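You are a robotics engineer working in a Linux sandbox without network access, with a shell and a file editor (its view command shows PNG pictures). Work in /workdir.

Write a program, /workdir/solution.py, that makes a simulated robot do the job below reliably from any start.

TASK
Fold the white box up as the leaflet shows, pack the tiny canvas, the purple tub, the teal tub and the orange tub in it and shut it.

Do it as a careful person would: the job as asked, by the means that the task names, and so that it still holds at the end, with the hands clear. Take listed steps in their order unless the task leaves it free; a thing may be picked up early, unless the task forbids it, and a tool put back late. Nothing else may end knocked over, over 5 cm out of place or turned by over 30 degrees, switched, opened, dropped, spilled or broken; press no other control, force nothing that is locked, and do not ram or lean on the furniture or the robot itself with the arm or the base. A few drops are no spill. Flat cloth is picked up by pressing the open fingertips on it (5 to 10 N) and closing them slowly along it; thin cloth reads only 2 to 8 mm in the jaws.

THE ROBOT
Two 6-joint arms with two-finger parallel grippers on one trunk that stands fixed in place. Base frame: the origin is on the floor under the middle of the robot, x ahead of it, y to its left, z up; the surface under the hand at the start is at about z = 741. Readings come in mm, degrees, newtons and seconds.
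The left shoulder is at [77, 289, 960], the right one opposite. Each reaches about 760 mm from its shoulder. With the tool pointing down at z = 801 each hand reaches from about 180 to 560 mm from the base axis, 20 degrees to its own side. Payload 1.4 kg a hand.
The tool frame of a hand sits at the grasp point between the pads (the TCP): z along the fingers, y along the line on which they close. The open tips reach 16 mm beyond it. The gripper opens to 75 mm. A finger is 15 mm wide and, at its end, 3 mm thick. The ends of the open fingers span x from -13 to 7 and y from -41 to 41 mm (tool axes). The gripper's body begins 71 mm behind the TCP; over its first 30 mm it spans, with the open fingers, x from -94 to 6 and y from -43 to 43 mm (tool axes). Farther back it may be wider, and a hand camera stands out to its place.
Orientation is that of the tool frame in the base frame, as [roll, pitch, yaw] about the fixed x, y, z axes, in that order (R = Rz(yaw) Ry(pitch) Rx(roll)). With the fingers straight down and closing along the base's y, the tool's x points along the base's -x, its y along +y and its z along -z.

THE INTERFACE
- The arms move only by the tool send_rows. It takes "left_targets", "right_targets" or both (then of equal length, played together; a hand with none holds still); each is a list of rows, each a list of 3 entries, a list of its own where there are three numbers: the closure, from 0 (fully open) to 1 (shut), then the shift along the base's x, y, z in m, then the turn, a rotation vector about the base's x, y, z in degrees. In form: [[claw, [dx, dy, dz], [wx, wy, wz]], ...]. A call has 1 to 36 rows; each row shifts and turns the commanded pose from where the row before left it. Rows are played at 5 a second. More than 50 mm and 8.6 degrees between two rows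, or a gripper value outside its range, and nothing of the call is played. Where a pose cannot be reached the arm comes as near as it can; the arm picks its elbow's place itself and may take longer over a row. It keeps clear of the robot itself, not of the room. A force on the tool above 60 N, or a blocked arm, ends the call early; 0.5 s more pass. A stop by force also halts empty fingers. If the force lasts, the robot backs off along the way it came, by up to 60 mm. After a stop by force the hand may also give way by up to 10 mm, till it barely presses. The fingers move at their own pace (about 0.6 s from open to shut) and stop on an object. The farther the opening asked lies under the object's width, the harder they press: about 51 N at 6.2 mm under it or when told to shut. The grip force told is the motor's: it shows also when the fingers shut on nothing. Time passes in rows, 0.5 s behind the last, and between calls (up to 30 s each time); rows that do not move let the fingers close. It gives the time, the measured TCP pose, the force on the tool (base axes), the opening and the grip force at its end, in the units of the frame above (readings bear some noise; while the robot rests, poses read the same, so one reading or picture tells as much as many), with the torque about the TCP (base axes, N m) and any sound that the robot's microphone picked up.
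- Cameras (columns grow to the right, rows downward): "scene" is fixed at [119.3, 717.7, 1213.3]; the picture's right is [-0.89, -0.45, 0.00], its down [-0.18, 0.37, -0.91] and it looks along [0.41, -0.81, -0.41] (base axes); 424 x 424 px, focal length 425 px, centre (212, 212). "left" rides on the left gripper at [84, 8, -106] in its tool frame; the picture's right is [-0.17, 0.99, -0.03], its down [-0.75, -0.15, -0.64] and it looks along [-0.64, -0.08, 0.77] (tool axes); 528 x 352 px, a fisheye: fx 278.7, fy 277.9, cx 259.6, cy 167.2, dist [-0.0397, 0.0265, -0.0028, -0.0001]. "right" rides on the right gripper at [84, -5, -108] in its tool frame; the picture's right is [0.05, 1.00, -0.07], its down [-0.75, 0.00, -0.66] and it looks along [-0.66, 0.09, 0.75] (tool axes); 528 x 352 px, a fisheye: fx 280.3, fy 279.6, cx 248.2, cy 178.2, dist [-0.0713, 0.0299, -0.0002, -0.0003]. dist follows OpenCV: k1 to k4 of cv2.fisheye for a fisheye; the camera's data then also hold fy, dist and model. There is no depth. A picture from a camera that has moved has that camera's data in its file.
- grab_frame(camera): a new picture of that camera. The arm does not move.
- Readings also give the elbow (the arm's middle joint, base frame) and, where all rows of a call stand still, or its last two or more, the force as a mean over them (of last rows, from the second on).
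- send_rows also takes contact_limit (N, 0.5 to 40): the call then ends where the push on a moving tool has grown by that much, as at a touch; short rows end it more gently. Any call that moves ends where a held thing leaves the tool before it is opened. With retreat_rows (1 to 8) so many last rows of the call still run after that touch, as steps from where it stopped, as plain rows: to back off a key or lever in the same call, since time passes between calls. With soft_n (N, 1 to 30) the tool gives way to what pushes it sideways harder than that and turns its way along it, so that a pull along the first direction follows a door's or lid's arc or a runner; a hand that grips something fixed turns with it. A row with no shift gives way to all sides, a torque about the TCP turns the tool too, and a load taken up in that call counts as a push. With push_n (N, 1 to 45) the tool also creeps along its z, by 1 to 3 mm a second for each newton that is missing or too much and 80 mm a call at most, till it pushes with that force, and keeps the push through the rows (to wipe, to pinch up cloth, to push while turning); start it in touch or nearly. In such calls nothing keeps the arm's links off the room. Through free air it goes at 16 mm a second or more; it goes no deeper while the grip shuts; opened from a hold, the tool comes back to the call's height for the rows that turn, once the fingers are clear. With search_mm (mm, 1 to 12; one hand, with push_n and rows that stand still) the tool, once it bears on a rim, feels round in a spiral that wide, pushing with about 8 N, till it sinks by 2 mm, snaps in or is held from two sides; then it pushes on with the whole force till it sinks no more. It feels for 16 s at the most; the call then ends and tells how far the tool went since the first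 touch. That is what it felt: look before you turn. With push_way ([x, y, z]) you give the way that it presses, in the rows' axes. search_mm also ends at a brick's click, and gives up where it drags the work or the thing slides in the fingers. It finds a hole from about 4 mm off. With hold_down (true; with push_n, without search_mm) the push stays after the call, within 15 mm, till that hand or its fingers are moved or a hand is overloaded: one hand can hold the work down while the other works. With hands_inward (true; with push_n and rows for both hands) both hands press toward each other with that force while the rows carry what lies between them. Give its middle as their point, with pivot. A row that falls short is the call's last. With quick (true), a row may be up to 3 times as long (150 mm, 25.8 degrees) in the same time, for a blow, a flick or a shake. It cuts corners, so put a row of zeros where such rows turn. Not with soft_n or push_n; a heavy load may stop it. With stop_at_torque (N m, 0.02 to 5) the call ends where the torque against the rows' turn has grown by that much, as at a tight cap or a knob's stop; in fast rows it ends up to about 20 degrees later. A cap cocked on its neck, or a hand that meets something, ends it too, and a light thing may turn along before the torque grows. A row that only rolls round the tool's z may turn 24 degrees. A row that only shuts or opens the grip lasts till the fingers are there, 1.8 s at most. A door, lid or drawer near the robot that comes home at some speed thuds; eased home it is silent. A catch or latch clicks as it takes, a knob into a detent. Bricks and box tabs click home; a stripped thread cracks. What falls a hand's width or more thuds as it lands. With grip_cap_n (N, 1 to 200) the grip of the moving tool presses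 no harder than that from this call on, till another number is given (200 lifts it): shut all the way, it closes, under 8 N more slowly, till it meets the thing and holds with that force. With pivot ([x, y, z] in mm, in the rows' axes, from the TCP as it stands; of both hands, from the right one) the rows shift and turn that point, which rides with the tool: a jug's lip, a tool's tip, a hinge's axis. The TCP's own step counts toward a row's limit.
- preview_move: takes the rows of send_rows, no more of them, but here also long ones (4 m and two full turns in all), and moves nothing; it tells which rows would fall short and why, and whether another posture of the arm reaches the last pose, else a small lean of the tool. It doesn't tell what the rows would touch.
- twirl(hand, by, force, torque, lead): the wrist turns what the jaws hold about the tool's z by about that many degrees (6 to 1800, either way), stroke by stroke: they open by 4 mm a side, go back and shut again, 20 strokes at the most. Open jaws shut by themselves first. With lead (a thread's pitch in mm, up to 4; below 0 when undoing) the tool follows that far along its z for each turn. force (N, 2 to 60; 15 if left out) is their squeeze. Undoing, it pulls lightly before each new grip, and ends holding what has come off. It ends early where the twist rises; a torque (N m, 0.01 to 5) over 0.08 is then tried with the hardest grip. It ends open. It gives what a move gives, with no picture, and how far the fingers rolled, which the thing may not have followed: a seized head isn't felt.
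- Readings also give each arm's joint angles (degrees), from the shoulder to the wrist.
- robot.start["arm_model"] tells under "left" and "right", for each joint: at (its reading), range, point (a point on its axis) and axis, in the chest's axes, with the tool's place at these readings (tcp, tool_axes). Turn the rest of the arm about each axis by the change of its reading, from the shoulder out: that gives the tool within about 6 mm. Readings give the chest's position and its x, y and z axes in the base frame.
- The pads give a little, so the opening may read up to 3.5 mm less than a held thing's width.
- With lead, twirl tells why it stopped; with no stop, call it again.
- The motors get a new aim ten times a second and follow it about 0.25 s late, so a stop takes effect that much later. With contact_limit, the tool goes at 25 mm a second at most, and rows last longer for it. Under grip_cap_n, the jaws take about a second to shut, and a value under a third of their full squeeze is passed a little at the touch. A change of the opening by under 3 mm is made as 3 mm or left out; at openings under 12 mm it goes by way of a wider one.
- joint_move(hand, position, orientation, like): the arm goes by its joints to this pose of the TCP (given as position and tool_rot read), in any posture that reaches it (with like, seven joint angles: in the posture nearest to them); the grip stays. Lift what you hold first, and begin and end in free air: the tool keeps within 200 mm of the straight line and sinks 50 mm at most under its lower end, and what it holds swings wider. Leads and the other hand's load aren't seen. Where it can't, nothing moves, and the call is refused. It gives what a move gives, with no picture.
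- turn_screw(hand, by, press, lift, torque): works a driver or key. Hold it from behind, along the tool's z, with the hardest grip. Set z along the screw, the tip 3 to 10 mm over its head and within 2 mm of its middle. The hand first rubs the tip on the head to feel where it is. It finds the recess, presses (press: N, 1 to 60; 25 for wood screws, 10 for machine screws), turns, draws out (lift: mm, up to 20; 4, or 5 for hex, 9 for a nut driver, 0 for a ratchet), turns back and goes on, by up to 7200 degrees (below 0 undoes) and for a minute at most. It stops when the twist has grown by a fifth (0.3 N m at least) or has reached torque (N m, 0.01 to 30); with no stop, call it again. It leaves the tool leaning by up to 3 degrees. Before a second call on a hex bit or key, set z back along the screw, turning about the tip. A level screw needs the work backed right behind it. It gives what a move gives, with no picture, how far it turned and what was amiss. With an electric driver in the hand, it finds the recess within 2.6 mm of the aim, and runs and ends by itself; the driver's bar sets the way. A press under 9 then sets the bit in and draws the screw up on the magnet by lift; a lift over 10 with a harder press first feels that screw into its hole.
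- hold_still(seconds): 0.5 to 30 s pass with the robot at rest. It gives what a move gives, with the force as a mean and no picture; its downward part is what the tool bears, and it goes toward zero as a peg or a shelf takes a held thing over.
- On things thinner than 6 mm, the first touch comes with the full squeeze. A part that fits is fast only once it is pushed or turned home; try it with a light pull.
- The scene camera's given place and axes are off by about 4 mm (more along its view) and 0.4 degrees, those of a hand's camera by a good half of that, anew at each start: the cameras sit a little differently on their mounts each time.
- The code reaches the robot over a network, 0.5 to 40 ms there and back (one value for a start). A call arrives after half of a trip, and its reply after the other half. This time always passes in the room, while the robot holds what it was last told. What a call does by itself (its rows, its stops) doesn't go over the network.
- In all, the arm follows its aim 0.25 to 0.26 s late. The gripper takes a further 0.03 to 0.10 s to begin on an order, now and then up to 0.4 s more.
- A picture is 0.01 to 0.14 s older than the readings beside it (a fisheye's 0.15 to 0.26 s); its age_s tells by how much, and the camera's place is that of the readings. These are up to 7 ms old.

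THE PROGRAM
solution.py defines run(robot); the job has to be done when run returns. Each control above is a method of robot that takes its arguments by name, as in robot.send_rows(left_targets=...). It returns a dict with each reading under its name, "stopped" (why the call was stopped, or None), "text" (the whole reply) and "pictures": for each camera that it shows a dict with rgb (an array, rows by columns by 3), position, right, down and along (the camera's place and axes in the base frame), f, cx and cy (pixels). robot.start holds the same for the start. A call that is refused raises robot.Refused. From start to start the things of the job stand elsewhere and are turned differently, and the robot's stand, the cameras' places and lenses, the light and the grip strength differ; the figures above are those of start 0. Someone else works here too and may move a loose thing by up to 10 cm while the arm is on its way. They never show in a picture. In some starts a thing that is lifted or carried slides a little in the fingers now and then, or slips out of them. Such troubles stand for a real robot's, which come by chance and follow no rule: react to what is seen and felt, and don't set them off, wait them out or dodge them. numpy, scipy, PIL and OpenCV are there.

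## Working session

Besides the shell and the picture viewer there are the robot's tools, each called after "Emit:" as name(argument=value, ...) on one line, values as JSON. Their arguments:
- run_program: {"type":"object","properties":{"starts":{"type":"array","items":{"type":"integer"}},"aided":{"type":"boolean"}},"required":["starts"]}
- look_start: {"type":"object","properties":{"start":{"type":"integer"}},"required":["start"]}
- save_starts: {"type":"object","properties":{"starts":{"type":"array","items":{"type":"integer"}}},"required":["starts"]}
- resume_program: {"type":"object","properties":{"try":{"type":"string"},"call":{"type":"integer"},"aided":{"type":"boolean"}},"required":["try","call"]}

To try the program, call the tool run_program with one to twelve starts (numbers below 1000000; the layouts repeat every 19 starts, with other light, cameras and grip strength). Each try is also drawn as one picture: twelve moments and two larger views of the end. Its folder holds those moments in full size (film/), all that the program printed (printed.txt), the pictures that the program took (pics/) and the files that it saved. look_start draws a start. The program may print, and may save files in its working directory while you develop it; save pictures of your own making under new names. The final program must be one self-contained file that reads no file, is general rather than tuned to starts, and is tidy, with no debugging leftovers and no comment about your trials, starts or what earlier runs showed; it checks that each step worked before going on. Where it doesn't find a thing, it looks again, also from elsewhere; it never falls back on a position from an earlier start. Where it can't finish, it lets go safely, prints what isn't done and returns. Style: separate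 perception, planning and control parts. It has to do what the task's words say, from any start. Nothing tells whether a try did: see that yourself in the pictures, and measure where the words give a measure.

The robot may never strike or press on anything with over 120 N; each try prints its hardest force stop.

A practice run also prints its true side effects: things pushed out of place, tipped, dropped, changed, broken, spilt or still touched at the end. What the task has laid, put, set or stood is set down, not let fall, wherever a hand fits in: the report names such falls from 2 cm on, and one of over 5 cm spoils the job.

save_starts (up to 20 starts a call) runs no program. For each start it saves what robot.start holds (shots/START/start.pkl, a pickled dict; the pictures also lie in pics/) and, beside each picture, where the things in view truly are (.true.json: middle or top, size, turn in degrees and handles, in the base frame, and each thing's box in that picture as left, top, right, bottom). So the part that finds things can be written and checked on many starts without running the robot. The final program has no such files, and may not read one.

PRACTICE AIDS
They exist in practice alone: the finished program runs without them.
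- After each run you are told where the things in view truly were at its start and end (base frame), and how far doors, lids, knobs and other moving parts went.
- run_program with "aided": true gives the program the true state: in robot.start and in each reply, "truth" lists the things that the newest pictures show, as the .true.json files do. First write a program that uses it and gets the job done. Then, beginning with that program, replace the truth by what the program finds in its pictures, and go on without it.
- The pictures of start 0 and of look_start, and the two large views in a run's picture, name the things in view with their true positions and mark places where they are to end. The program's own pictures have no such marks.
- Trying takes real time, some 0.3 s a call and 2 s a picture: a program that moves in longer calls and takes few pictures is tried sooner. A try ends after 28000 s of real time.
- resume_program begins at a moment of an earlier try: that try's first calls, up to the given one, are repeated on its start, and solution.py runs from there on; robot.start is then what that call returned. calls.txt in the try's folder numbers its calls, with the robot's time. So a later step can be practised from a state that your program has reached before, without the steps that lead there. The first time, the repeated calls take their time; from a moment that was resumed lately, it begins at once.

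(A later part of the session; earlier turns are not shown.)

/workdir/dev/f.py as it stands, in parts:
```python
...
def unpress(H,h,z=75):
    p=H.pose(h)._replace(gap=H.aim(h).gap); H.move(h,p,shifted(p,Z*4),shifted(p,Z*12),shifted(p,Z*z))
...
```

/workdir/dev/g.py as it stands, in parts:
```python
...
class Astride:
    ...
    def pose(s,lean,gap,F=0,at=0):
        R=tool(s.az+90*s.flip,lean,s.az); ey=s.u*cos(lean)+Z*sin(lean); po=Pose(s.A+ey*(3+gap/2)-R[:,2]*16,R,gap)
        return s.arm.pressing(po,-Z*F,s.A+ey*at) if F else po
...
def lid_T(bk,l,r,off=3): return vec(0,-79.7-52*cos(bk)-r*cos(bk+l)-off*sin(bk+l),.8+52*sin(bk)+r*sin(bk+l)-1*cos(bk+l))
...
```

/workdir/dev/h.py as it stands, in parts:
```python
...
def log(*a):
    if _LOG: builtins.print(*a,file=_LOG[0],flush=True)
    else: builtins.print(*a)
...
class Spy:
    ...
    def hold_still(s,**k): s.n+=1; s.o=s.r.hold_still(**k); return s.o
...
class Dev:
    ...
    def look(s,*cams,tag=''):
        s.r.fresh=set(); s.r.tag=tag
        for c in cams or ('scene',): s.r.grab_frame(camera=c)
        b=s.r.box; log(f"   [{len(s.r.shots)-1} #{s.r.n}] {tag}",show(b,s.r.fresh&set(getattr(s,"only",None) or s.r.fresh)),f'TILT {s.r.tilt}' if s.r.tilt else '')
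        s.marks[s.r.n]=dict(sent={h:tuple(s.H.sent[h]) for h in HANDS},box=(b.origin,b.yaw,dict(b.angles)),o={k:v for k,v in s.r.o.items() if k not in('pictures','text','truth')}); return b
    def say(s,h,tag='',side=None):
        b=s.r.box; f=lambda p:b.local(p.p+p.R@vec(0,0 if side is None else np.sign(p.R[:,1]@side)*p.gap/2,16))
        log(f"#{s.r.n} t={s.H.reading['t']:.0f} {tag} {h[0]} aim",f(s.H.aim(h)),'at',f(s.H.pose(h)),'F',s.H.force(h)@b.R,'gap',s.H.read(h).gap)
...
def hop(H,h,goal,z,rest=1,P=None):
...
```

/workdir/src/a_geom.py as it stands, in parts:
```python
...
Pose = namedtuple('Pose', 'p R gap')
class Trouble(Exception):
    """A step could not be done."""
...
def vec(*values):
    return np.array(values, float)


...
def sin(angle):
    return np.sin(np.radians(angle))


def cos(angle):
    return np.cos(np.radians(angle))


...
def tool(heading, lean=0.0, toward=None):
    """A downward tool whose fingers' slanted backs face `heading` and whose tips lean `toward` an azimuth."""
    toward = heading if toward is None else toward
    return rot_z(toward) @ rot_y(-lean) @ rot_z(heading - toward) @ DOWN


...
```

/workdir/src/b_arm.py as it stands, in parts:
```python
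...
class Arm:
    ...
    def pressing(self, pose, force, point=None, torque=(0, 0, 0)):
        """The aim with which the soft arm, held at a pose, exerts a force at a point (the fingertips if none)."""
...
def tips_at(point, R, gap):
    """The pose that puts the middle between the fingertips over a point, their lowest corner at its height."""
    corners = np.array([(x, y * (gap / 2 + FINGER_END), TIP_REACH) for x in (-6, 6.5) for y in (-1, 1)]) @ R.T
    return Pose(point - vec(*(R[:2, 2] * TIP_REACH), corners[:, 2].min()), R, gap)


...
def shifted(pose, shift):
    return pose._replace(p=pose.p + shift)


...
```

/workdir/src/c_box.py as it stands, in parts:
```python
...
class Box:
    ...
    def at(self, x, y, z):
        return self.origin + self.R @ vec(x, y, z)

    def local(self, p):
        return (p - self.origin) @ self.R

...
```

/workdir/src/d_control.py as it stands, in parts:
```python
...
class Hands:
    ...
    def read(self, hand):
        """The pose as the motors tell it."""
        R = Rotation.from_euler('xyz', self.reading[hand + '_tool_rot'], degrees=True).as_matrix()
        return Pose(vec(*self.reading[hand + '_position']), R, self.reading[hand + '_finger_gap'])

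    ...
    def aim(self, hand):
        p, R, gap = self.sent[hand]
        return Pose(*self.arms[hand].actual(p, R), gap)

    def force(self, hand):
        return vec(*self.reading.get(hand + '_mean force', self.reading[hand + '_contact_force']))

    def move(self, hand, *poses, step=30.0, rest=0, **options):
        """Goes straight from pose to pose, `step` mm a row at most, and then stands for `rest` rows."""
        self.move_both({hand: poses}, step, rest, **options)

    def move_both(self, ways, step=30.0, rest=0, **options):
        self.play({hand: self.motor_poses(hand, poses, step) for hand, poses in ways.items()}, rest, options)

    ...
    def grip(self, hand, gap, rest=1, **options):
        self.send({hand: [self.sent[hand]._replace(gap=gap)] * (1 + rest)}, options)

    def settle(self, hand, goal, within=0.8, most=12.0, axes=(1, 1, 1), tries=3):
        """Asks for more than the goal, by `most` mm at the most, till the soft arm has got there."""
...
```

```bash
cd /workdir/dev && cp x1.py x4.py && cat > x1.py <<'EOF'
START=11; RESUME=(47,458)
def main(d,H):
    d.only=['back','lid','flap','far wing','near wing','far back ear','near back ear']
    b=d.look(); h=Rr; arm=H.arms[h]; bias=vec(-.8,1.3,2.9)
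    def P(t,lean,gap,F=(0,0)):
        R=b.tool(0,lean,90); c=b.at(*t); return arm.pressing(Pose(c-R@vec(0,gap/2+1.5,16),R,gap),b.R@vec(0,*F),c)
    def go(bk,l,r,lean,gap,F):
        t=lid_T(bk,l,r,2); H.move(h,P(t+bias,lean,gap,F),step=10,rest=1); p=H.pose(h); err=t-b.local(p.p+p.R@vec(0,p.gap/2+1.5,16)); bias[:]=np.clip(bias+.6*err,-8,8)
        d.look(Rr,L,'scene',tag=f'{bk,l} err {err} Fz {H.force(h)[2]}')
        if H.force(h)[2]>25 or d.r.tilt>15: raise Trouble('jam')
    Q=lambda y,z:tips_at(b.at(0,y,z),b.tool(0,45,-90),0)
    go(91,38,50,45,60,(2,-1.5))
    H.grip(L,30); H.move(L,shifted(H.aim(L),Z*60),rest=1); H.move(L,Q(115,90)._replace(gap=30),Q(115,60),Q(84,42))
    for a in ((91,52,50,45,60,(1.5,-2)),(91,66,50,35,57,(1,-2))): go(*a)
    H.move(L,Q(110,50),Q(105,76),Q(67,76),step=10,rest=1); H.settle(L,Q(67,76),within=1.5); d.say(L,'tuck'); d.look(Rr,L,'scene',tag='tuck')
    go(91,76,50,27,55,(2,-3)); H.move(L,Q(110,80)); go(91,84,50,20,54,(1,-4)); go(91,91,50,15,53,(1,-8))
    H.grip(h,75); unpress(H,h,30); d.look(h,L,tag='30'); H.move(h,shifted(H.aim(h),vec(0,-60,110)),rest=25); d.look(h,L,'scene',tag='rest')
EOF
./mx f.py g.py x1.py
```

```text
calls
499
```

Emit:
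resume_program(try="047_start11", call=458, aided=true)

```text
start 11: the program ran to its end; ended at 603 s after 41 calls; force stops 0; side effects: none; picture: runs/048_start11/film.png
truly, at the start (base frame, mm): white box middle [379.0, 136.0, 748.0], turned -178.0 degrees; tiny canvas middle [520.0, -329.0, 756.0], turned -7.0 degrees; white box inside top [380.0, 135.0, 749.0], turned -178.0 degrees; purple tub middle [561.0, 151.0, 763.0], turned 79.0 degrees; teal tub middle [564.0, -135.0, 763.0], turned 59.0 degrees; orange tub middle [572.0, 44.0, 763.0], turned -57.0 degrees; white box right side middle [267.0, 133.0, 748.0], turned to -0.0 degrees (shut 90.0, open 0.0); white box right back ear middle [271.0, 28.0, 748.0], turned to 0.0 degrees (shut 90.0, open 0.0); white box back wall middle [382.0, 30.0, 748.0], turned to -0.0 degrees (shut 90.0, open 0.0); white box right front ear middle [265.0, 239.0, 748.0], turned to -0.0 degrees (shut 90.0, open 0.0); white box front wall middle [376.0, 242.0, 748.0], turned to -0.0 degrees (shut 90.0, open 0.0); white box right lid wing middle [283.0, -78.0, 748.0], turned to 0.0 degrees (shut 90.0, open 0.0); white box lid flap middle [388.0, -170.0, 748.0], turned to 0.0 degrees (shut 90.0, open 0.0); white box wall top middle [376.0, 270.0, 748.0], turned to -0.0 degrees (shut 90.0, open 0.0); white box lid middle [385.0, -72.0, 748.0], turned to 0.0 degrees (shut 90.0, open 0.0); white box left side middle [492.0, 139.0, 748.0], turned to -0.0 degrees (shut 90.0, open 0.0)
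truly, at the end (base frame, mm): white box middle [344.0, 207.0, 748.0], turned -174.0 degrees; tiny canvas middle [520.0, -329.0, 756.0], turned -7.0 degrees; white box inside top [344.0, 206.0, 749.0], turned -174.0 degrees; purple tub middle [561.0, 151.0, 763.0], turned 79.0 degrees; teal tub middle [569.0, -139.0, 768.0], turned 88.0 degrees; orange tub middle [572.0, 44.0, 763.0], turned -57.0 degrees; white box lid flap middle [363.0, 13.0, 922.0], turned to 74.1 degrees (shut 90.0, open 0.0); white box left back ear middle [410.0, 135.0, 774.0], turned to 87.4 degrees (shut 90.0, open 0.0); white box wall top middle [336.0, 285.0, 800.0], turned to 86.8 degrees (shut 90.0, open 0.0); white box left side middle [430.0, 216.0, 774.0], turned to 89.2 degrees (shut 90.0, open 0.0); white box right back ear middle [293.0, 125.0, 774.0], turned to 90.0 degrees (shut 90.0, open 0.0); white box back wall middle [353.0, 108.0, 765.0], turned to 39.7 degrees (shut 90.0, open 0.0); white box inner wall middle [337.0, 282.0, 775.0], turned to 92.3 degrees (shut 90.0, open 0.0); white box right side middle [258.0, 199.0, 774.0], turned to 89.2 degrees (shut 90.0, open 0.0); white box front wall middle [336.0, 287.0, 774.0], turned to 89.5 degrees (shut 90.0, open 0.0); white box left front ear middle [393.0, 290.0, 774.0], turned to 89.6 degrees (shut 90.0, open 0.0)
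truly, parts that move: white box right side turns from 90 (shut) to 0 (open) degrees: -0 at the start, -0 to 89.2 on the way, 89.2 at the end; white box right back ear turns from 90 (shut) to 0 (open) degrees: 0 at the start, 0 to 90.3 on the way, 90 at the end; white box back wall turns from 90 (shut) to 0 (open) degrees: -0 at the start, -0 to 90.5 on the way, 39.7 at the end; white box right front ear turns from 90 (shut) to 0 (open) degrees: -0 at the start, -0 to 89.8 on the way, 89.6 at the end; white box front wall turns from 90 (shut) to 0 (open) degrees: -0 at the start, -0 to 90.3 on the way, 89.5 at the end; white box right lid wing turns from 90 (shut) to 0 (open) degrees: 0 at the start, 0 to 88.9 on the way, 88.9 at the end; white box lid flap turns from 90 (shut) to 0 (open) degrees: 0 at the start, 0 to 86.3 on the way, 74.1 at the end; white box wall top turns from 90 (shut) to 0 (open) degrees: -0 at the start, -0 to 88.5 on the way, 86.8 at the end
```

```bash
cd /workdir/dev && ./l; python3 sheet.py last "range(1,19)" 0.5
```

```text
 [0 #459] [358 65] 2.7 back=90 lid=23 fbe=90 fw=90 nbe=90 
[3 #463] (91, 38) err [-0.5 2.5 1.8] Fz 3.3 [358 66] 2.9 back=90 lid=35 fbe=90 fw=90 nbe=90 nw=89 
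[6 #470] (91, 52) err [1.2 1.2 4.3] Fz 0.0 [350 173] 3.2 back=45 lid=15 fbe=88 fw=90 nbe=90 
[9 #474] (91, 66) err [-0.9 0.8 0.2] Fz 0.4 [349 181] 3.6 back=48 lid=15 fbe=88 fw=90 nbe=90 
#475 t=589 tuck l aim [3.1 -49.2 78.1] at [3.8 -47.8 78] F [-2.1 0.1 0.5] gap 0.0 
[12 #478] tuck [349 182] 3.5 back=48 lid=15 flap=74 fbe=88 fw=90 nbe=90 nw=89 
[15 #482] (91, 76) err [-0.8 -1.5 0.2] Fz -0.4 [347 195] 3.7 back=47 lid=15 flap=74 fbe=88 fw=90 nbe=90 nw=89 
[18 #487] (91, 84) err [0.3 3.7 3.3] Fz 0.6 [347 197] 3.8 back=48 lid=15 fbe=88 fw=90 nbe=90 
[21 #491] (91, 91) err [-0.7 8.3 7.7] Fz -0.5 [346 197] 4.2 back=47 lid=15 fbe=88 nbe=90 
[23 #495] 30 [343 207] 5.7 back=50 lid=15 fbe=87 nbe=90 nw=89 
[26 #499] rest [343 207] 5.6 back=40 flap=74 fbe=87 nbe=90 
```

View /workdir/v/s.png

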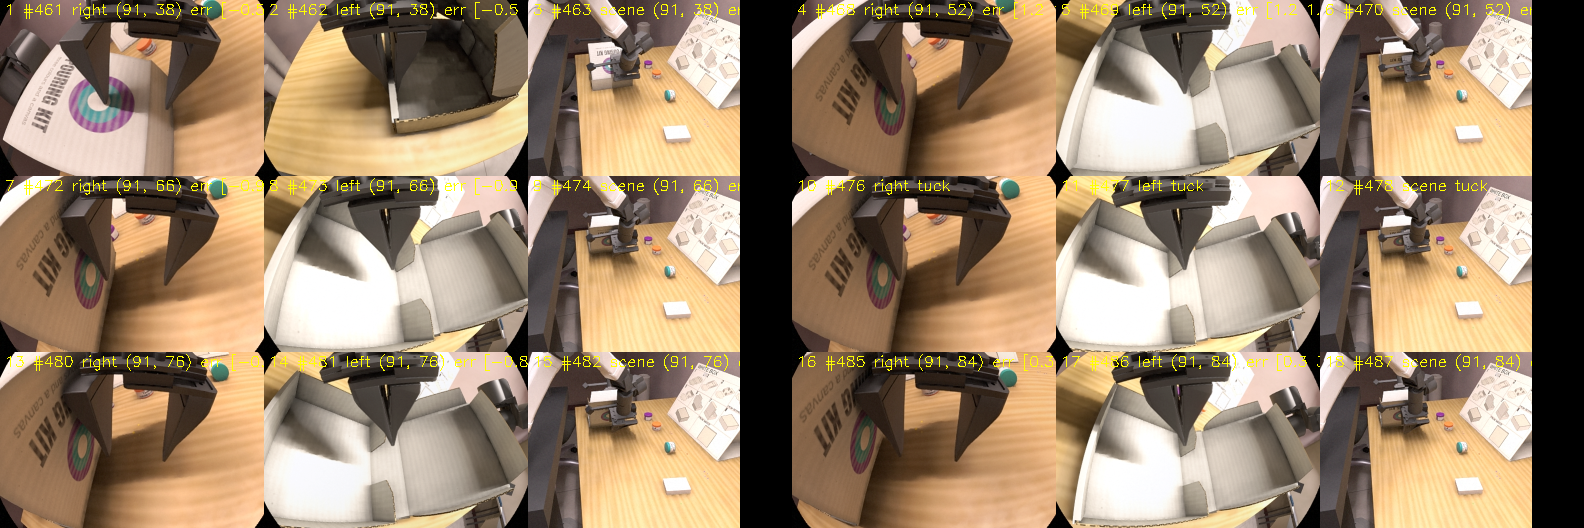

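```bash
cd /workdir/dev && cat > x1.py <<'EOF'
START=11; RESUME=(47,443)
def main(d,H):
    d.only=['back','lid','flap','far wing','near wing','far back ear','near back ear']
    b=d.look(); h=Rr; arm=H.arms[h]; bias=np.zeros(3)
    def P(t,lean,gap,F=(0,0)):
        R=b.tool(0,lean,90); c=b.at(*t); return arm.pressing(Pose(c-R@vec(0,gap/2+1.5,16),R,gap),b.R@vec(0,*F),c)
    def go(bk,l,r,lean,gap,F):
        t=lid_T(bk,l,r,2); H.move(h,P(t+bias,lean,gap,F),step=10,rest=1); p=H.pose(h); err=t-b.local(p.p+p.R@vec(0,p.gap/2+1.5,16)); bias[:]=np.clip(bias+.6*err,-8,8)
        d.look(Rr,L,tag=f'{bk,l} err {err} Fz {H.force(h)[2]}')
        if H.force(h)[2]>25 or d.r.tilt>15: raise Trouble('jam')
    def Q(y,z):
        R=b.tool(-90,45,-90); return Pose(b.at(0,y,z)-R[:,2]*16,R,60)
    H.grip(L,30); H.move(L,shifted(H.aim(L),Z*60),rest=1); hop(H,L,Q(100,40),b.origin[2]+100); H.move(L,Q(85,40),rest=1); H.settle(L,Q(85,40),within=1.5); d.look(L,tag='backstop')
    for a in ((40,5,115,48,0,(.5,.3)),(60,8,100,45,30,(1,.3)),(80,10,70,45,60,(1.3,-.3)),(90,14,52,45,60,(2,-.8)),(91,25,50,45,60,(2,-1.5)),(91,38,50,45,60,(2,-1.5)),(91,52,50,45,60,(1.5,-2)),(91,66,50,35,57,(1,-2))): go(*a)
    H.move(L,Q(110,50),Q(105,76),Q(69,76),step=10,rest=1); H.settle(L,Q(69,76),within=1.5); d.say(L,'tuck'); d.look(Rr,L,tag='tuck')
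    go(91,76,50,27,55,(2,-3)); H.move(L,Q(110,80)); go(91,84,50,20,54,(1,-4)); go(91,91,50,15,53,(1,-8))
    H.grip(h,75); unpress(H,h,30); d.look(h,L,tag='30'); H.move(h,shifted(H.aim(h),vec(0,-60,110)),rest=25); d.look(h,L,'scene',tag='rest')
EOF
./mx f.py g.py x1.py
```

```text
calls
494
```

Emit:
resume_program(try="047_start11", call=443, aided=true)

```text
start 11: the program ran to its end; ended at 606 s after 52 calls; force stops 0; side effects: kit box flap is still touched; picture: runs/049_start11/film.png
truly, at the start (base frame, mm): white box middle [379.0, 136.0, 748.0], turned -178.0 degrees; tiny canvas middle [520.0, -329.0, 756.0], turned -7.0 degrees; white box inside top [380.0, 135.0, 749.0], turned -178.0 degrees; purple tub middle [561.0, 151.0, 763.0], turned 79.0 degrees; teal tub middle [564.0, -135.0, 763.0], turned 59.0 degrees; orange tub middle [572.0, 44.0, 763.0], turned -57.0 degrees; white box right side middle [267.0, 133.0, 748.0], turned to -0.0 degrees (shut 90.0, open 0.0); white box right back ear middle [271.0, 28.0, 748.0], turned to 0.0 degrees (shut 90.0, open 0.0); white box back wall middle [382.0, 30.0, 748.0], turned to -0.0 degrees (shut 90.0, open 0.0); white box right front ear middle [265.0, 239.0, 748.0], turned to -0.0 degrees (shut 90.0, open 0.0); white box front wall middle [376.0, 242.0, 748.0], turned to -0.0 degrees (shut 90.0, open 0.0); white box right lid wing middle [283.0, -78.0, 748.0], turned to 0.0 degrees (shut 90.0, open 0.0); white box lid flap middle [388.0, -170.0, 748.0], turned to 0.0 degrees (shut 90.0, open 0.0); white box wall top middle [376.0, 270.0, 748.0], turned to -0.0 degrees (shut 90.0, open 0.0); white box lid middle [385.0, -72.0, 748.0], turned to 0.0 degrees (shut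 90.0, open 0.0); white box left side middle [492.0, 139.0, 748.0], turned to -0.0 degrees (shut 90.0, open 0.0)
truly, at the end (base frame, mm): white box middle [358.0, 85.0, 748.0], turned -178.0 degrees; tiny canvas middle [520.0, -329.0, 756.0], turned -7.0 degrees; purple tub middle [561.0, 151.0, 763.0], turned 79.0 degrees; teal tub middle [569.0, -139.0, 768.0], turned 88.0 degrees; orange tub middle [572.0, 44.0, 763.0], turned -57.0 degrees; white box lid flap middle [355.0, 162.0, 836.0], turned to 61.6 degrees (shut 90.0, open 0.0); white box wall top middle [355.0, 163.0, 800.0], turned to 86.8 degrees (shut 90.0, open 0.0); white box front wall middle [355.0, 165.0, 774.0], turned to 89.5 degrees (shut 90.0, open 0.0); white box right front ear middle [298.0, 161.0, 774.0], turned to 89.6 degrees (shut 90.0, open 0.0); white box lid middle [358.0, 74.0, 825.0], turned to 74.3 degrees (shut 90.0, open 0.0); white box left lid wing middle [440.0, 87.0, 807.0], turned to 90.5 degrees (shut 90.0, open 0.0); white box right lid wing middle [275.0, 81.0, 807.0], turned to 88.9 degrees (shut 90.0, open 0.0); white box right side middle [271.0, 82.0, 774.0], turned to 89.2 degrees (shut 90.0, open 0.0); white box left side middle [444.0, 88.0, 774.0], turned to 89.2 degrees (shut 90.0, open 0.0); white box back wall middle [361.0, 4.0, 774.0], turned to 86.3 degrees (shut 90.0, open 0.0); white box right back ear middle [302.0, 6.0, 774.0], turned to 89.4 degrees (shut 90.0, open 0.0)
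truly, parts that move: white box right side turns from 90 (shut) to 0 (open) degrees: -0 at the start, -0 to 89.2 on the way, 89.2 at the end; white box right back ear turns from 90 (shut) to 0 (open) degrees: 0 at the start, 0 to 90.3 on the way, 89.4 at the end; white box back wall turns from 90 (shut) to 0 (open) degrees: -0 at the start, -0 to 90.5 on the way, 86.3 at the end; white box right front ear turns from 90 (shut) to 0 (open) degrees: -0 at the start, -0 to 90 on the way, 89.6 at the end; white box front wall turns from 90 (shut) to 0 (open) degrees: -0 at the start, -0 to 90.5 on the way, 89.5 at the end; white box right lid wing turns from 90 (shut) to 0 (open) degrees: 0 at the start, 0 to 88.9 on the way, 88.9 at the end; white box lid flap turns from 90 (shut) to 0 (open) degrees: 0 at the start, 0 to 119.2 on the way, 61.6 at the end; white box wall top turns from 90 (shut) to 0 (open) degrees: -0 at the start, -0 to 88.5 on the way, 86.8 at the end
```

```bash
cd /workdir/dev && ./l; python3 sheet.py last "[1,9,13,15,16,17,18,19,20,21,22,23,24,25,27,28,29,30]" 0.5
```

```text
 [0 #444] [358 64] 2.4 back=29 flap=81 fw=90 nbe=90 nw=89 
[1 #449] backstop [358 64] 2.4 back=29 flap=81 fw=90 nw=89 
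[3 #452] (40, 5) err [-0.7 2.5 6] Fz -0.1 [358 64] 2.4 back=44 flap=81 fw=90 nw=89 
[5 #455] (60, 8) err [0 -0.5 -1] Fz -0.5 [358 64] 2.4 back=63 lid=3 flap=81 fw=90 nw=89 
[7 #458] (80, 10) err [0.9 -0.7 -1.2] Fz 0.9 [358 64] 2.4 back=83 lid=6 flap=81 fbe=89 fw=90 nbe=90 nw=89 
[9 #461] (90, 14) err [0.7 0.5 0.6] Fz 0.9 [358 64] 2.5 back=90 lid=11 fbe=90 nbe=90 nw=89 
[11 #464] (91, 25) err [0.8 2.4 3.3] Fz 1.6 [358 66] 2.5 back=90 lid=22 fbe=90 nbe=90 nw=89 
[13 #467] (91, 38) err [0.1 1.4 1.1] Fz 1.6 [359 66] 2.5 back=90 lid=36 fbe=90 nbe=90 nw=89 TILT 1 
[15 #470] (91, 52) err [-0.3 2.1 1.9] Fz 0.7 [359 66] 2.5 back=90 lid=50 flap=81 fbe=90 nbe=90 nw=89 
[17 #473] (91, 66) err [-0.7 2.5 0.1] Fz 0.7 [360 67] 2.5 back=90 lid=64 flap=82 fbe=90 nbe=90 nw=89 
#475 t=592 tuck l aim [-1.5 61.5 78.8] at [-3 67 74.8] F [-0.1 0.5 -1.4] gap 60.1 
[19 #477] tuck [359 70] 2.8 back=90 lid=61 flap=112 fbe=90 fw=90 nbe=90 nw=89 
[21 #480] (91, 76) err [1.3 -4.6 -8.5] Fz 9.2 [359 77] 2.9 back=90 lid=62 flap=119 fbe=90 fw=90 nbe=90 nw=89 
[23 #484] (91, 84) err [-1.8 -2.6 0.5] Fz 4.4 [360 72] 2.5 back=90 lid=85 flap=54 fbe=90 nbe=90 nw=89 
[25 #487] (91, 91) err [-0.1 -3.6 -2.4] Fz 12.3 [360 72] 2.5 back=90 lid=88 flap=25 fbe=90 nbe=90 nw=89 
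[27 #491] 30 [357 85] 2.0 back=86 lid=75 flap=60 fbe=89 fw=90 nbe=89 nw=89 
[30 #495] rest [357 85] 2.0 back=86 lid=74 flap=62 fw=90 nbe=89 nw=89 
```

View /workdir/v/s.png

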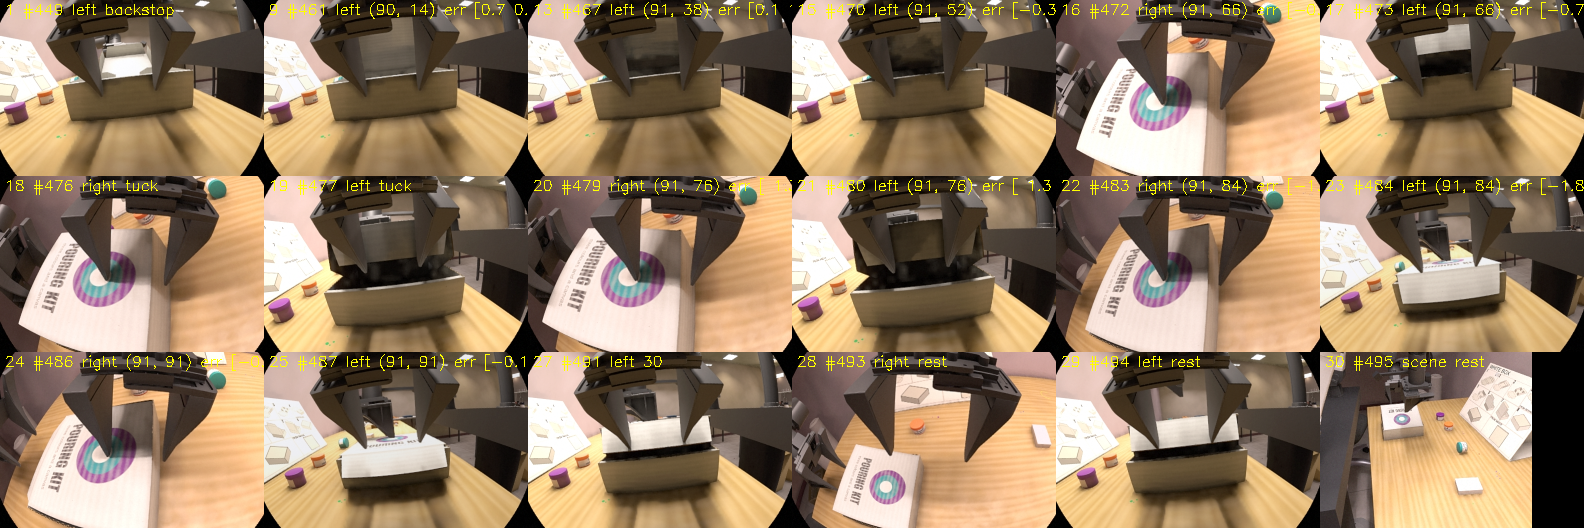

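```bash
cd /workdir/dev && cat > x1.py <<'EOF'
START=11; RESUME=(49,473)
def main(d,H):
    d.only=['back','lid','flap','far wing','near wing']
    b=d.look(); h=Rr; arm=H.arms[h]; bias=vec(0,6,6)
    def P(t,lean,gap,F=(0,0)):
        R=b.tool(0,lean,90); c=b.at(*t); return arm.pressing(Pose(c-R@vec(0,gap/2+1.5,16),R,gap),b.R@vec(0,*F),c)
    def go(bk,l,r,lean,gap,F,left=None):
        t=lid_T(bk,l,r,2); H.move_both({h:[P(t+bias,lean,gap,F)],**({L:[left]} if left else {})},step=10,rest=1); p=H.pose(h); err=t-b.local(p.p+p.R@vec(0,p.gap/2+1.5,16))
        d.look(Rr,L,tag=f'{bk,l} err {err} Fz {H.force(h)[2]}')
        if H.force(h)[2]>25 or d.r.tilt>15: raise Trouble('jam')
    def Q(y,z,lean=45):
        R=b.tool(-90,lean,-90); return Pose(b.at(0,y,z)-R[:,2]*16,R,60)
    def T(l,f,r=22,off=4): return Q(-79.7+152.1*sin(l)+r*sin(l+f)+off,52.8+152.1*cos(l)+r*cos(l+f)-4)
    p=H.aim(h); bias=b.local(p.p)-b.local(P(lid_T(91,66,50,2),35,57,(1,-2)).p); log(bias)
    H.move(L,Q(110,50),T(64,82,off=25),T(64,108),step=10,rest=1); H.settle(L,T(64,108),within=1.5); d.say(L,'tuck'); d.look(Rr,L,tag='tuck'); bl=H.aim(L).p-T(64,108).p
    go(91,73,50,30,55,(2,-2),shifted(T(71,108),bl)); go(91,80,50,25,55,(2,-2),shifted(T(78,108),bl)); H.move(L,Q(110,70)); d.look(L,tag='out'); go(91,86,50,20,54,(1,-4)); go(91,91,50,15,53,(1,-8))
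    H.grip(h,75); unpress(H,h,30); d.look(h,L,tag='30'); H.move(h,shifted(H.aim(h),vec(0,-60,110)),rest=25); d.look(h,L,'scene',tag='rest')
EOF
./mx f.py g.py x1.py
```

```text
calls
499
```

Emit:
resume_program(try="049_start11", call=473, aided=true)

```text
start 11: the program ran to its end; ended at 609 s after 28 calls; force stops 0; side effects: none; picture: runs/050_start11/film.png
truly, at the start (base frame, mm): white box middle [379.0, 136.0, 748.0], turned -178.0 degrees; tiny canvas middle [520.0, -329.0, 756.0], turned -7.0 degrees; white box inside top [380.0, 135.0, 749.0], turned -178.0 degrees; purple tub middle [561.0, 151.0, 763.0], turned 79.0 degrees; teal tub middle [564.0, -135.0, 763.0], turned 59.0 degrees; orange tub middle [572.0, 44.0, 763.0], turned -57.0 degrees; white box right side middle [267.0, 133.0, 748.0], turned to -0.0 degrees (shut 90.0, open 0.0); white box right back ear middle [271.0, 28.0, 748.0], turned to 0.0 degrees (shut 90.0, open 0.0); white box back wall middle [382.0, 30.0, 748.0], turned to -0.0 degrees (shut 90.0, open 0.0); white box right front ear middle [265.0, 239.0, 748.0], turned to -0.0 degrees (shut 90.0, open 0.0); white box front wall middle [376.0, 242.0, 748.0], turned to -0.0 degrees (shut 90.0, open 0.0); white box right lid wing middle [283.0, -78.0, 748.0], turned to 0.0 degrees (shut 90.0, open 0.0); white box lid flap middle [388.0, -170.0, 748.0], turned to 0.0 degrees (shut 90.0, open 0.0); white box wall top middle [376.0, 270.0, 748.0], turned to -0.0 degrees (shut 90.0, open 0.0); white box lid middle [385.0, -72.0, 748.0], turned to 0.0 degrees (shut 90.0, open 0.0); white box left side middle [492.0, 139.0, 748.0], turned to -0.0 degrees (shut 90.0, open 0.0)
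truly, at the end (base frame, mm): white box middle [358.0, 88.0, 748.0], turned -177.0 degrees; tiny canvas middle [520.0, -329.0, 756.0], turned -7.0 degrees; purple tub middle [561.0, 151.0, 763.0], turned 79.0 degrees; teal tub middle [569.0, -139.0, 768.0], turned 88.0 degrees; orange tub middle [572.0, 44.0, 763.0], turned -57.0 degrees; white box wall top middle [355.0, 166.0, 800.0], turned to 86.8 degrees (shut 90.0, open 0.0); white box front wall middle [355.0, 168.0, 774.0], turned to 89.5 degrees (shut 90.0, open 0.0); white box lid flap middle [356.0, 129.0, 889.0], turned to 83.5 degrees (shut 90.0, open 0.0); white box lid middle [360.0, 57.0, 852.0], turned to 54.6 degrees (shut 90.0, open 0.0); white box left side middle [444.0, 92.0, 774.0], turned to 89.5 degrees (shut 90.0, open 0.0); white box right side middle [272.0, 84.0, 774.0], turned to 89.5 degrees (shut 90.0, open 0.0); white box right lid wing middle [276.0, 70.0, 839.0], turned to 88.9 degrees (shut 90.0, open 0.0); white box back wall middle [362.0, 5.0, 774.0], turned to 82.3 degrees (shut 90.0, open 0.0); white box right back ear middle [304.0, 8.0, 774.0], turned to 89.2 degrees (shut 90.0, open 0.0); white box left back ear middle [420.0, 13.0, 774.0], turned to 89.2 degrees (shut 90.0, open 0.0); leaflet middle [790.0, -18.0, 880.0], turned -84.0 degrees
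truly, parts that move: white box right side turns from 90 (shut) to 0 (open) degrees: -0 at the start, -0 to 89.5 on the way, 89.5 at the end; white box right back ear turns from 90 (shut) to 0 (open) degrees: 0 at the start, 0 to 90.5 on the way, 89.2 at the end; white box back wall turns from 90 (shut) to 0 (open) degrees: -0 at the start, -0 to 90.5 on the way, 82.3 at the end; white box right front ear turns from 90 (shut) to 0 (open) degrees: -0 at the start, -0 to 90 on the way, 89.6 at the end; white box front wall turns from 90 (shut) to 0 (open) degrees: -0 at the start, -0 to 90.5 on the way, 89.5 at the end; white box right lid wing turns from 90 (shut) to 0 (open) degrees: 0 at the start, 0 to 88.9 on the way, 88.9 at the end; white box lid flap turns from 90 (shut) to 0 (open) degrees: 0 at the start, 0 to 117.3 on the way, 83.5 at the end; white box wall top turns from 90 (shut) to 0 (open) degrees: -0 at the start, -0 to 88.4 on the way, 86.8 at the end
```

```bash
cd /workdir/dev && ./l; python3 sheet.py last "range(1,19)" 0.5
```

```text
 [0 #474] [360 67] 2.5 back=90 lid=64 flap=82 fw=90 nw=89 
[-1.6 2.3 6.4]
#477 t=594 tuck l aim [0 59.9 96.4] at [0.3 63.9 94.2] F [-0.5 1.2 -0.2] gap 60.1 
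[2 #479] tuck [359 68] 2.5 back=90 lid=64 flap=117 fw=90 nw=89 
[4 #482] (91, 73) err [2.2 3 -3.1] Fz 3.1 [359 69] 3.2 back=90 lid=68 flap=117 fw=90 nw=89 
[6 #485] (91, 80) err [2.3 3 -3.5] Fz 5.5 [359 69] 3.2 back=90 lid=76 flap=110 fw=90 nw=89 
[7 #487] out [359 71] 3.2 back=90 lid=77 flap=98 fw=90 nw=89 
[9 #490] (91, 86) err [0.2 2.6 0.2] Fz 1.5 [360 70] 3.1 back=89 lid=89 flap=91 fw=90 nw=89 
[11 #493] (91, 91) err [1.6 1.5 0] Fz 6.5 [360 70] 3.1 back=90 lid=92 flap=88 nw=89 
[13 #497] 30 [358 87] 2.6 back=85 lid=65 flap=84 fw=90 nw=89 
[16 #501] rest [358 88] 2.5 back=82 lid=55 flap=84 fw=90 nw=89 
```

View /workdir/v/s.png

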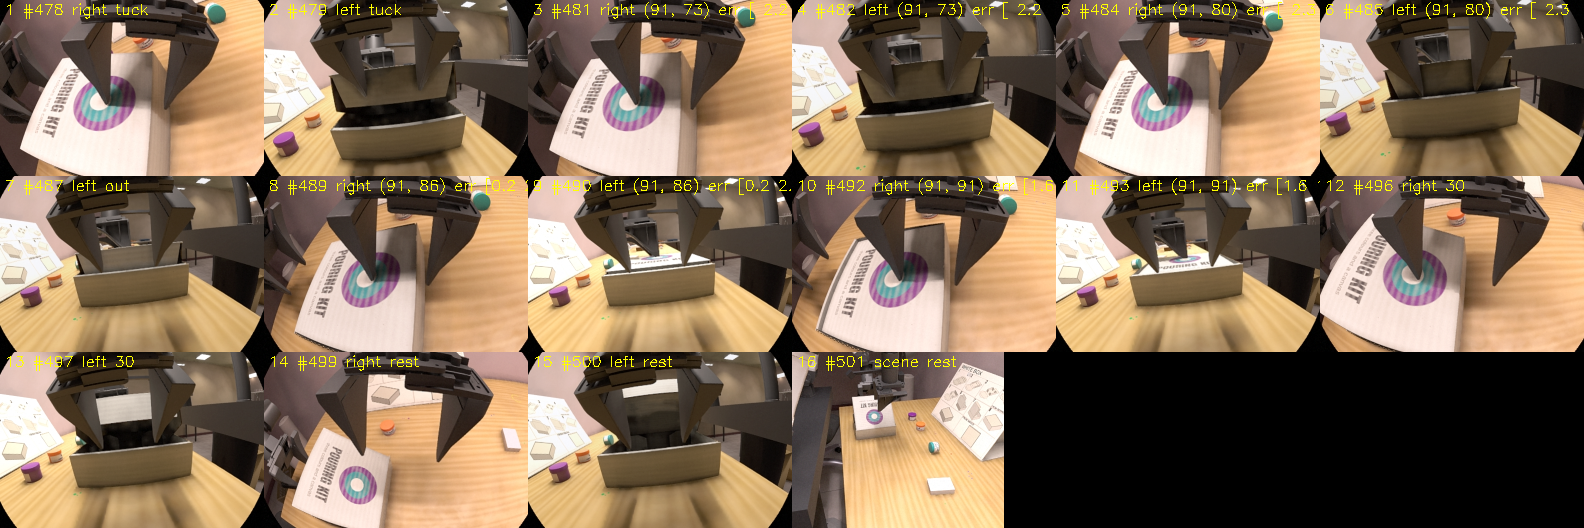

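```bash
cd /workdir/dev && cat > x1.py <<'EOF'
START=11; RESUME=(49,495)
def main(d,H):
    d.only=['back','lid','flap','far wing','near wing']
    b=d.look(); h=Rr; arm=H.arms[h]; bias=vec(0,0,0)
    def P(t,lean,gap,F=(0,0)):
        R=b.tool(0,lean,90); c=b.at(*t); return arm.pressing(Pose(c-R@vec(0,gap/2+1.5,16),R,gap),b.R@vec(0,*F),c)
    def go(bk,l,r,lean,gap,F,left=None,servo=.6):
        t=lid_T(bk,l,r,2); H.move_both({h:[P(t+bias,lean,gap,F)],**({L:[left]} if left else {})},step=10,rest=1); p=H.pose(h); err=t-b.local(p.p+p.R@vec(0,p.gap/2+1.5,16)); bias[:]=np.clip(bias+servo*err,-8,8)
        d.look(Rr,L,tag=f'{bk,l} err {err} Fz {H.force(h)[2]}')
        if H.force(h)[2]>25 or d.r.tilt>15: raise Trouble('jam')
    def Q(y,z,lean=45):
        R=b.tool(-90,lean,-90); return Pose(b.at(0,y,z)-R[:,2]*16,R,60)
    def T(l,f,r=22,off=4): return Q(-79.7+152.1*sin(l)+r*sin(l+f)+off,52.8+152.1*cos(l)+r*cos(l+f)-4)
    H.move(L,Q(130,80),Q(120,40),Q(86,40),rest=2); b=d.look(L,Rr,tag='free')
    st=P(lid_T(85,35,50,2),45,60); hop(H,h,st,st.p[2]+60)
    for a in ((91,52,50,45,60,(1.5,-2)),(91,66,50,35,57,(1,-2))): go(*a)
    H.move(L,Q(125,45),T(64,60,off=25),T(64,102),step=10,rest=1); H.settle(L,T(64,102),within=1.5); d.say(L,'tuck'); d.look(Rr,L,tag='tuck'); bl=H.aim(L).p-T(64,102).p
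    go(91,73,50,30,55,(2,-2),shifted(T(71,104),bl),0); go(91,80,50,25,55,(2,-2),shifted(T(79,104),bl),0); H.move(L,Q(110,70)); d.look(L,tag='out'); go(91,86,50,20,54,(1,-4)); go(91,91,50,15,53,(1,-8))
    H.move(h,H.aim(h),rest=25)
    H.grip(h,75); unpress(H,h,30); d.look(h,L,tag='30'); H.move(h,shifted(H.aim(h),vec(0,-60,110)),rest=25); d.look(h,L,'scene',tag='rest'); d.r.hold_still(seconds=20); d.look(h,L,'scene',tag='rest')
EOF
./mx f.py g.py x1.py
```

```text
calls
536
```

Emit:
resume_program(try="049_start11", call=495, aided=true)

```text
start 11: the program ran to its end; ended at 617 s after 6 calls; force stops 1, the hardest at 63 N; side effects: kit box front is still touched; kit box lid is still touched; kit box flap is still touched; picture: runs/051_start11/film.png
truly, at the start (base frame, mm): white box middle [379.0, 136.0, 748.0], turned -178.0 degrees; tiny canvas middle [520.0, -329.0, 756.0], turned -7.0 degrees; white box inside top [380.0, 135.0, 749.0], turned -178.0 degrees; purple tub middle [561.0, 151.0, 763.0], turned 79.0 degrees; teal tub middle [564.0, -135.0, 763.0], turned 59.0 degrees; orange tub middle [572.0, 44.0, 763.0], turned -57.0 degrees; white box right side middle [267.0, 133.0, 748.0], turned to -0.0 degrees (shut 90.0, open 0.0); white box right back ear middle [271.0, 28.0, 748.0], turned to 0.0 degrees (shut 90.0, open 0.0); white box back wall middle [382.0, 30.0, 748.0], turned to -0.0 degrees (shut 90.0, open 0.0); white box right front ear middle [265.0, 239.0, 748.0], turned to -0.0 degrees (shut 90.0, open 0.0); white box front wall middle [376.0, 242.0, 748.0], turned to -0.0 degrees (shut 90.0, open 0.0); white box right lid wing middle [283.0, -78.0, 748.0], turned to 0.0 degrees (shut 90.0, open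 0.0); white box lid flap middle [388.0, -170.0, 748.0], turned to 0.0 degrees (shut 90.0, open 0.0); white box wall top middle [376.0, 270.0, 748.0], turned to -0.0 degrees (shut 90.0, open 0.0); white box lid middle [385.0, -72.0, 748.0], turned to 0.0 degrees (shut 90.0, open 0.0); white box left side middle [492.0, 139.0, 748.0], turned to -0.0 degrees (shut 90.0, open 0.0)
truly, at the end (base frame, mm): tiny canvas middle [520.0, -329.0, 756.0], turned -7.0 degrees; purple tub middle [561.0, 151.0, 763.0], turned 79.0 degrees; teal tub middle [569.0, -139.0, 768.0], turned 88.0 degrees; orange tub middle [572.0, 44.0, 763.0], turned -57.0 degrees; white box front wall middle [362.0, 188.0, 797.0], turned to 89.5 degrees (shut 90.0, open 0.0); white box lid flap middle [361.0, 29.0, 881.0], turned to 123.9 degrees (shut 90.0, open 0.0); white box lid middle [361.0, -2.0, 823.0], turned to 101.9 degrees (shut 90.0, open 0.0); white box wall top middle [362.0, 182.0, 823.0], turned to 86.7 degrees (shut 90.0, open 0.0); white box right lid wing middle [283.0, 19.0, 822.0], turned to 103.1 degrees (shut 90.0, open 0.0); white box back wall middle [361.0, 8.0, 748.0], turned to 8.3 degrees (shut 90.0, open 0.0); white box right back ear middle [297.0, 50.0, 777.0], turned to 126.9 degrees (shut 90.0, open 0.0); white box left back ear middle [424.0, 48.0, 777.0], turned to 123.6 degrees (shut 90.0, open 0.0); white box right side middle [275.0, 110.0, 786.0], turned to 89.2 degrees (shut 90.0, open 0.0); white box left side middle [448.0, 109.0, 786.0], turned to 89.2 degrees (shut 90.0, open 0.0); leaflet middle [790.0, -18.0, 880.0], turned -84.0 degrees
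truly, parts that move: white box right side turns from 90 (shut) to 0 (open) degrees: -0 at the start, -0 to 89.2 on the way, 89.2 at the end; white box right back ear turns from 90 (shut) to 0 (open) degrees: 0 at the start, 0 to 137 on the way, 126.9 at the end; white box back wall turns from 90 (shut) to 0 (open) degrees: -0 at the start, -0 to 90.5 on the way, 8.3 at the end; white box right front ear turns from 90 (shut) to 0 (open) degrees: -0 at the start, -0 to 90 on the way, 89.6 at the end; white box front wall turns from 90 (shut) to 0 (open) degrees: -0 at the start, -0 to 90.5 on the way, 89.5 at the end; white box right lid wing turns from 90 (shut) to 0 (open) degrees: 0 at the start, 0 to 103.1 on the way, 103.1 at the end; white box lid flap turns from 90 (shut) to 0 (open) degrees: 0 at the start, 0 to 124.7 on the way, 123.9 at the end; white box wall top turns from 90 (shut) to 0 (open) degrees: -0 at the start, -0 to 86.8 on the way, 86.7 at the end
```

```bash
cd /workdir/dev && ./l; python3 sheet.py last "[1,6,8,10,12,13,15,17,19,20,21,22]" 0.5
```

```text
 [0 #496] [357 85] 2.0 back=86 lid=74 flap=62 fw=90 nw=89 
[2 #499] free [357 84] 2.0 back=48 lid=48 flap=62 nw=89 
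#501 ['stops so far: 1, the hardest at 63 N', 'stopped in row 4 (right hand): the force on the tool passed its limit at 63 N (the readings are from after the stop); the commanded pose is now the measured one']
ERR (Trouble('a move ended early: stopped in row 4 (right hand): the force on the tool passed its limit at 63 N (the readings are from after the stop); the commanded pose is now the measured one'), [540, 727, 719, 382, 388, 433])
```

View /workdir/v/s.png

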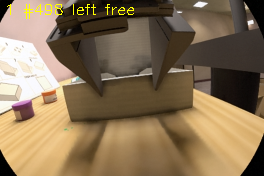

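```bash
cd /workdir/dev && python3 - <<'EOF'
s=open('x1.py').read()
s=s.replace("RESUME=(49,495)","RESUME=(51,499)").replace("    H.move(L,Q(130,80),Q(120,40),Q(86,40),rest=2); b=d.look(L,Rr,tag='free')\n","")
s=s.replace("st=P(lid_T(85,35,50,2),45,60); hop(H,h,st,st.p[2]+60)","st=P(lid_T(48,48,50,25),45,60); H.move(h,shifted(H.aim(h),-Y*90),shifted(st,vec(0,-40,60)),st); go(70,48,50,45,60,(1,0))")
open('x1.py','w').write(s)
EOF
./mx f.py g.py x1.py
```

```text
calls
540
```

Emit:
resume_program(try="051_start11", call=499, aided=true)

```text
start 11: the program ran to its end; ended at 663 s after 42 calls; force stops 0; side effects: kit box flap is still touched; picture: runs/052_start11/film.png
truly, at the start (base frame, mm): white box middle [379.0, 136.0, 748.0], turned -178.0 degrees; tiny canvas middle [520.0, -329.0, 756.0], turned -7.0 degrees; white box inside top [380.0, 135.0, 749.0], turned -178.0 degrees; purple tub middle [561.0, 151.0, 763.0], turned 79.0 degrees; teal tub middle [564.0, -135.0, 763.0], turned 59.0 degrees; orange tub middle [572.0, 44.0, 763.0], turned -57.0 degrees; white box right side middle [267.0, 133.0, 748.0], turned to -0.0 degrees (shut 90.0, open 0.0); white box right back ear middle [271.0, 28.0, 748.0], turned to 0.0 degrees (shut 90.0, open 0.0); white box back wall middle [382.0, 30.0, 748.0], turned to -0.0 degrees (shut 90.0, open 0.0); white box right front ear middle [265.0, 239.0, 748.0], turned to -0.0 degrees (shut 90.0, open 0.0); white box front wall middle [376.0, 242.0, 748.0], turned to -0.0 degrees (shut 90.0, open 0.0); white box right lid wing middle [283.0, -78.0, 748.0], turned to 0.0 degrees (shut 90.0, open 0.0); white box lid flap middle [388.0, -170.0, 748.0], turned to 0.0 degrees (shut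 90.0, open 0.0); white box wall top middle [376.0, 270.0, 748.0], turned to -0.0 degrees (shut 90.0, open 0.0); white box lid middle [385.0, -72.0, 748.0], turned to 0.0 degrees (shut 90.0, open 0.0); white box left side middle [492.0, 139.0, 748.0], turned to -0.0 degrees (shut 90.0, open 0.0)
truly, at the end (base frame, mm): tiny canvas middle [520.0, -329.0, 756.0], turned -7.0 degrees; purple tub middle [561.0, 151.0, 763.0], turned 79.0 degrees; teal tub middle [569.0, -139.0, 768.0], turned 88.0 degrees; orange tub middle [572.0, 44.0, 763.0], turned -57.0 degrees; white box lid flap middle [351.0, 178.0, 818.0], turned to 39.8 degrees (shut 90.0, open 0.0); white box front wall middle [352.0, 172.0, 774.0], turned to 89.5 degrees (shut 90.0, open 0.0); white box right front ear middle [295.0, 167.0, 774.0], turned to 89.6 degrees (shut 90.0, open 0.0); white box lid middle [355.0, 84.0, 815.0], turned to 82.1 degrees (shut 90.0, open 0.0); white box right lid wing middle [271.0, 89.0, 795.0], turned to 88.3 degrees (shut 90.0, open 0.0); white box right side middle [268.0, 89.0, 774.0], turned to 89.2 degrees (shut 90.0, open 0.0); white box back wall middle [357.0, 11.0, 774.0], turned to 87.0 degrees (shut 90.0, open 0.0); leaflet middle [790.0, -18.0, 880.0], turned -84.0 degrees
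truly, parts that move: white box right side turns from 90 (shut) to 0 (open) degrees: -0 at the start, -0 to 89.2 on the way, 89.2 at the end; white box right back ear turns from 90 (shut) to 0 (open) degrees: 0 at the start, 0 to 90.4 on the way, 89.4 at the end; white box back wall turns from 90 (shut) to 0 (open) degrees: -0 at the start, -0 to 90.5 on the way, 87 at the end; white box right front ear turns from 90 (shut) to 0 (open) degrees: -0 at the start, -0 to 90.1 on the way, 89.6 at the end; white box front wall turns from 90 (shut) to 0 (open) degrees: -0 at the start, -0 to 90.6 on the way, 89.5 at the end; white box right lid wing turns from 90 (shut) to 0 (open) degrees: 0 at the start, 0 to 88.9 on the way, 88.3 at the end; white box lid flap turns from 90 (shut) to 0 (open) degrees: 0 at the start, 0 to 83.8 on the way, 39.8 at the end; white box wall top turns from 90 (shut) to 0 (open) degrees: -0 at the start, -0 to 86.8 on the way, 86.7 at the end
```

```bash
cd /workdir/dev && ./l; python3 sheet.py last "[1,6,8,10,12,13,15,17,19,20,21,22]" 0.5
```

```text
 [0 #500] [357 84] 2.0 back=48 lid=48 flap=62 fw=90 nw=89 
[2 #504] (70, 48) err [-0.8 2.7 2.2] Fz 1.8 [357 84] 1.9 back=65 lid=53 flap=62 fw=90 nw=89 
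[4 #507] (91, 52) err [-0.7 0.8 1.4] Fz 0.9 [357 84] 1.9 back=84 lid=61 flap=62 nw=88 
[6 #510] (91, 66) err [-0.5 0.2 0.4] Fz 1.3 [357 84] 1.9 back=87 lid=70 flap=78 fw=90 nw=88 
#512 t=621 tuck l aim [-0.6 65.3 95.3] at [0.7 66.4 93.1] F [0.6 1.3 0.4] gap 60.1 
[8 #514] tuck [357 82] 2.2 back=86 lid=75 flap=83 fw=90 nw=88 
[10 #517] (91, 73) err [-0.3 2.8 2.9] Fz 1.0 [357 83] 2.2 back=87 lid=82 flap=72 fw=90 nw=88 
[12 #520] (91, 80) err [-0.7 3.9 3.2] Fz 2.4 [357 83] 2.2 back=88 lid=88 flap=50 fw=90 nw=88 
[13 #522] out [357 83] 2.2 back=89 lid=86 flap=53 nw=88 
[15 #525] (91, 86) err [-0.4 1.4 0.2] Fz 5.6 [358 81] 2.2 back=90 lid=87 flap=39 nw=88 
[17 #528] (91, 91) err [0.9 1.2 -1.2] Fz 14.6 [358 81] 2.2 back=90 lid=88 flap=6 nw=88 
[19 #533] 30 [358 81] 2.2 back=87 lid=82 flap=38 nw=88 
[22 #537] rest [354 91] 1.9 back=87 lid=82 flap=40 nw=88 
[25 #541] rest [354 91] 1.9 back=87 lid=82 flap=40 nw=88 
```

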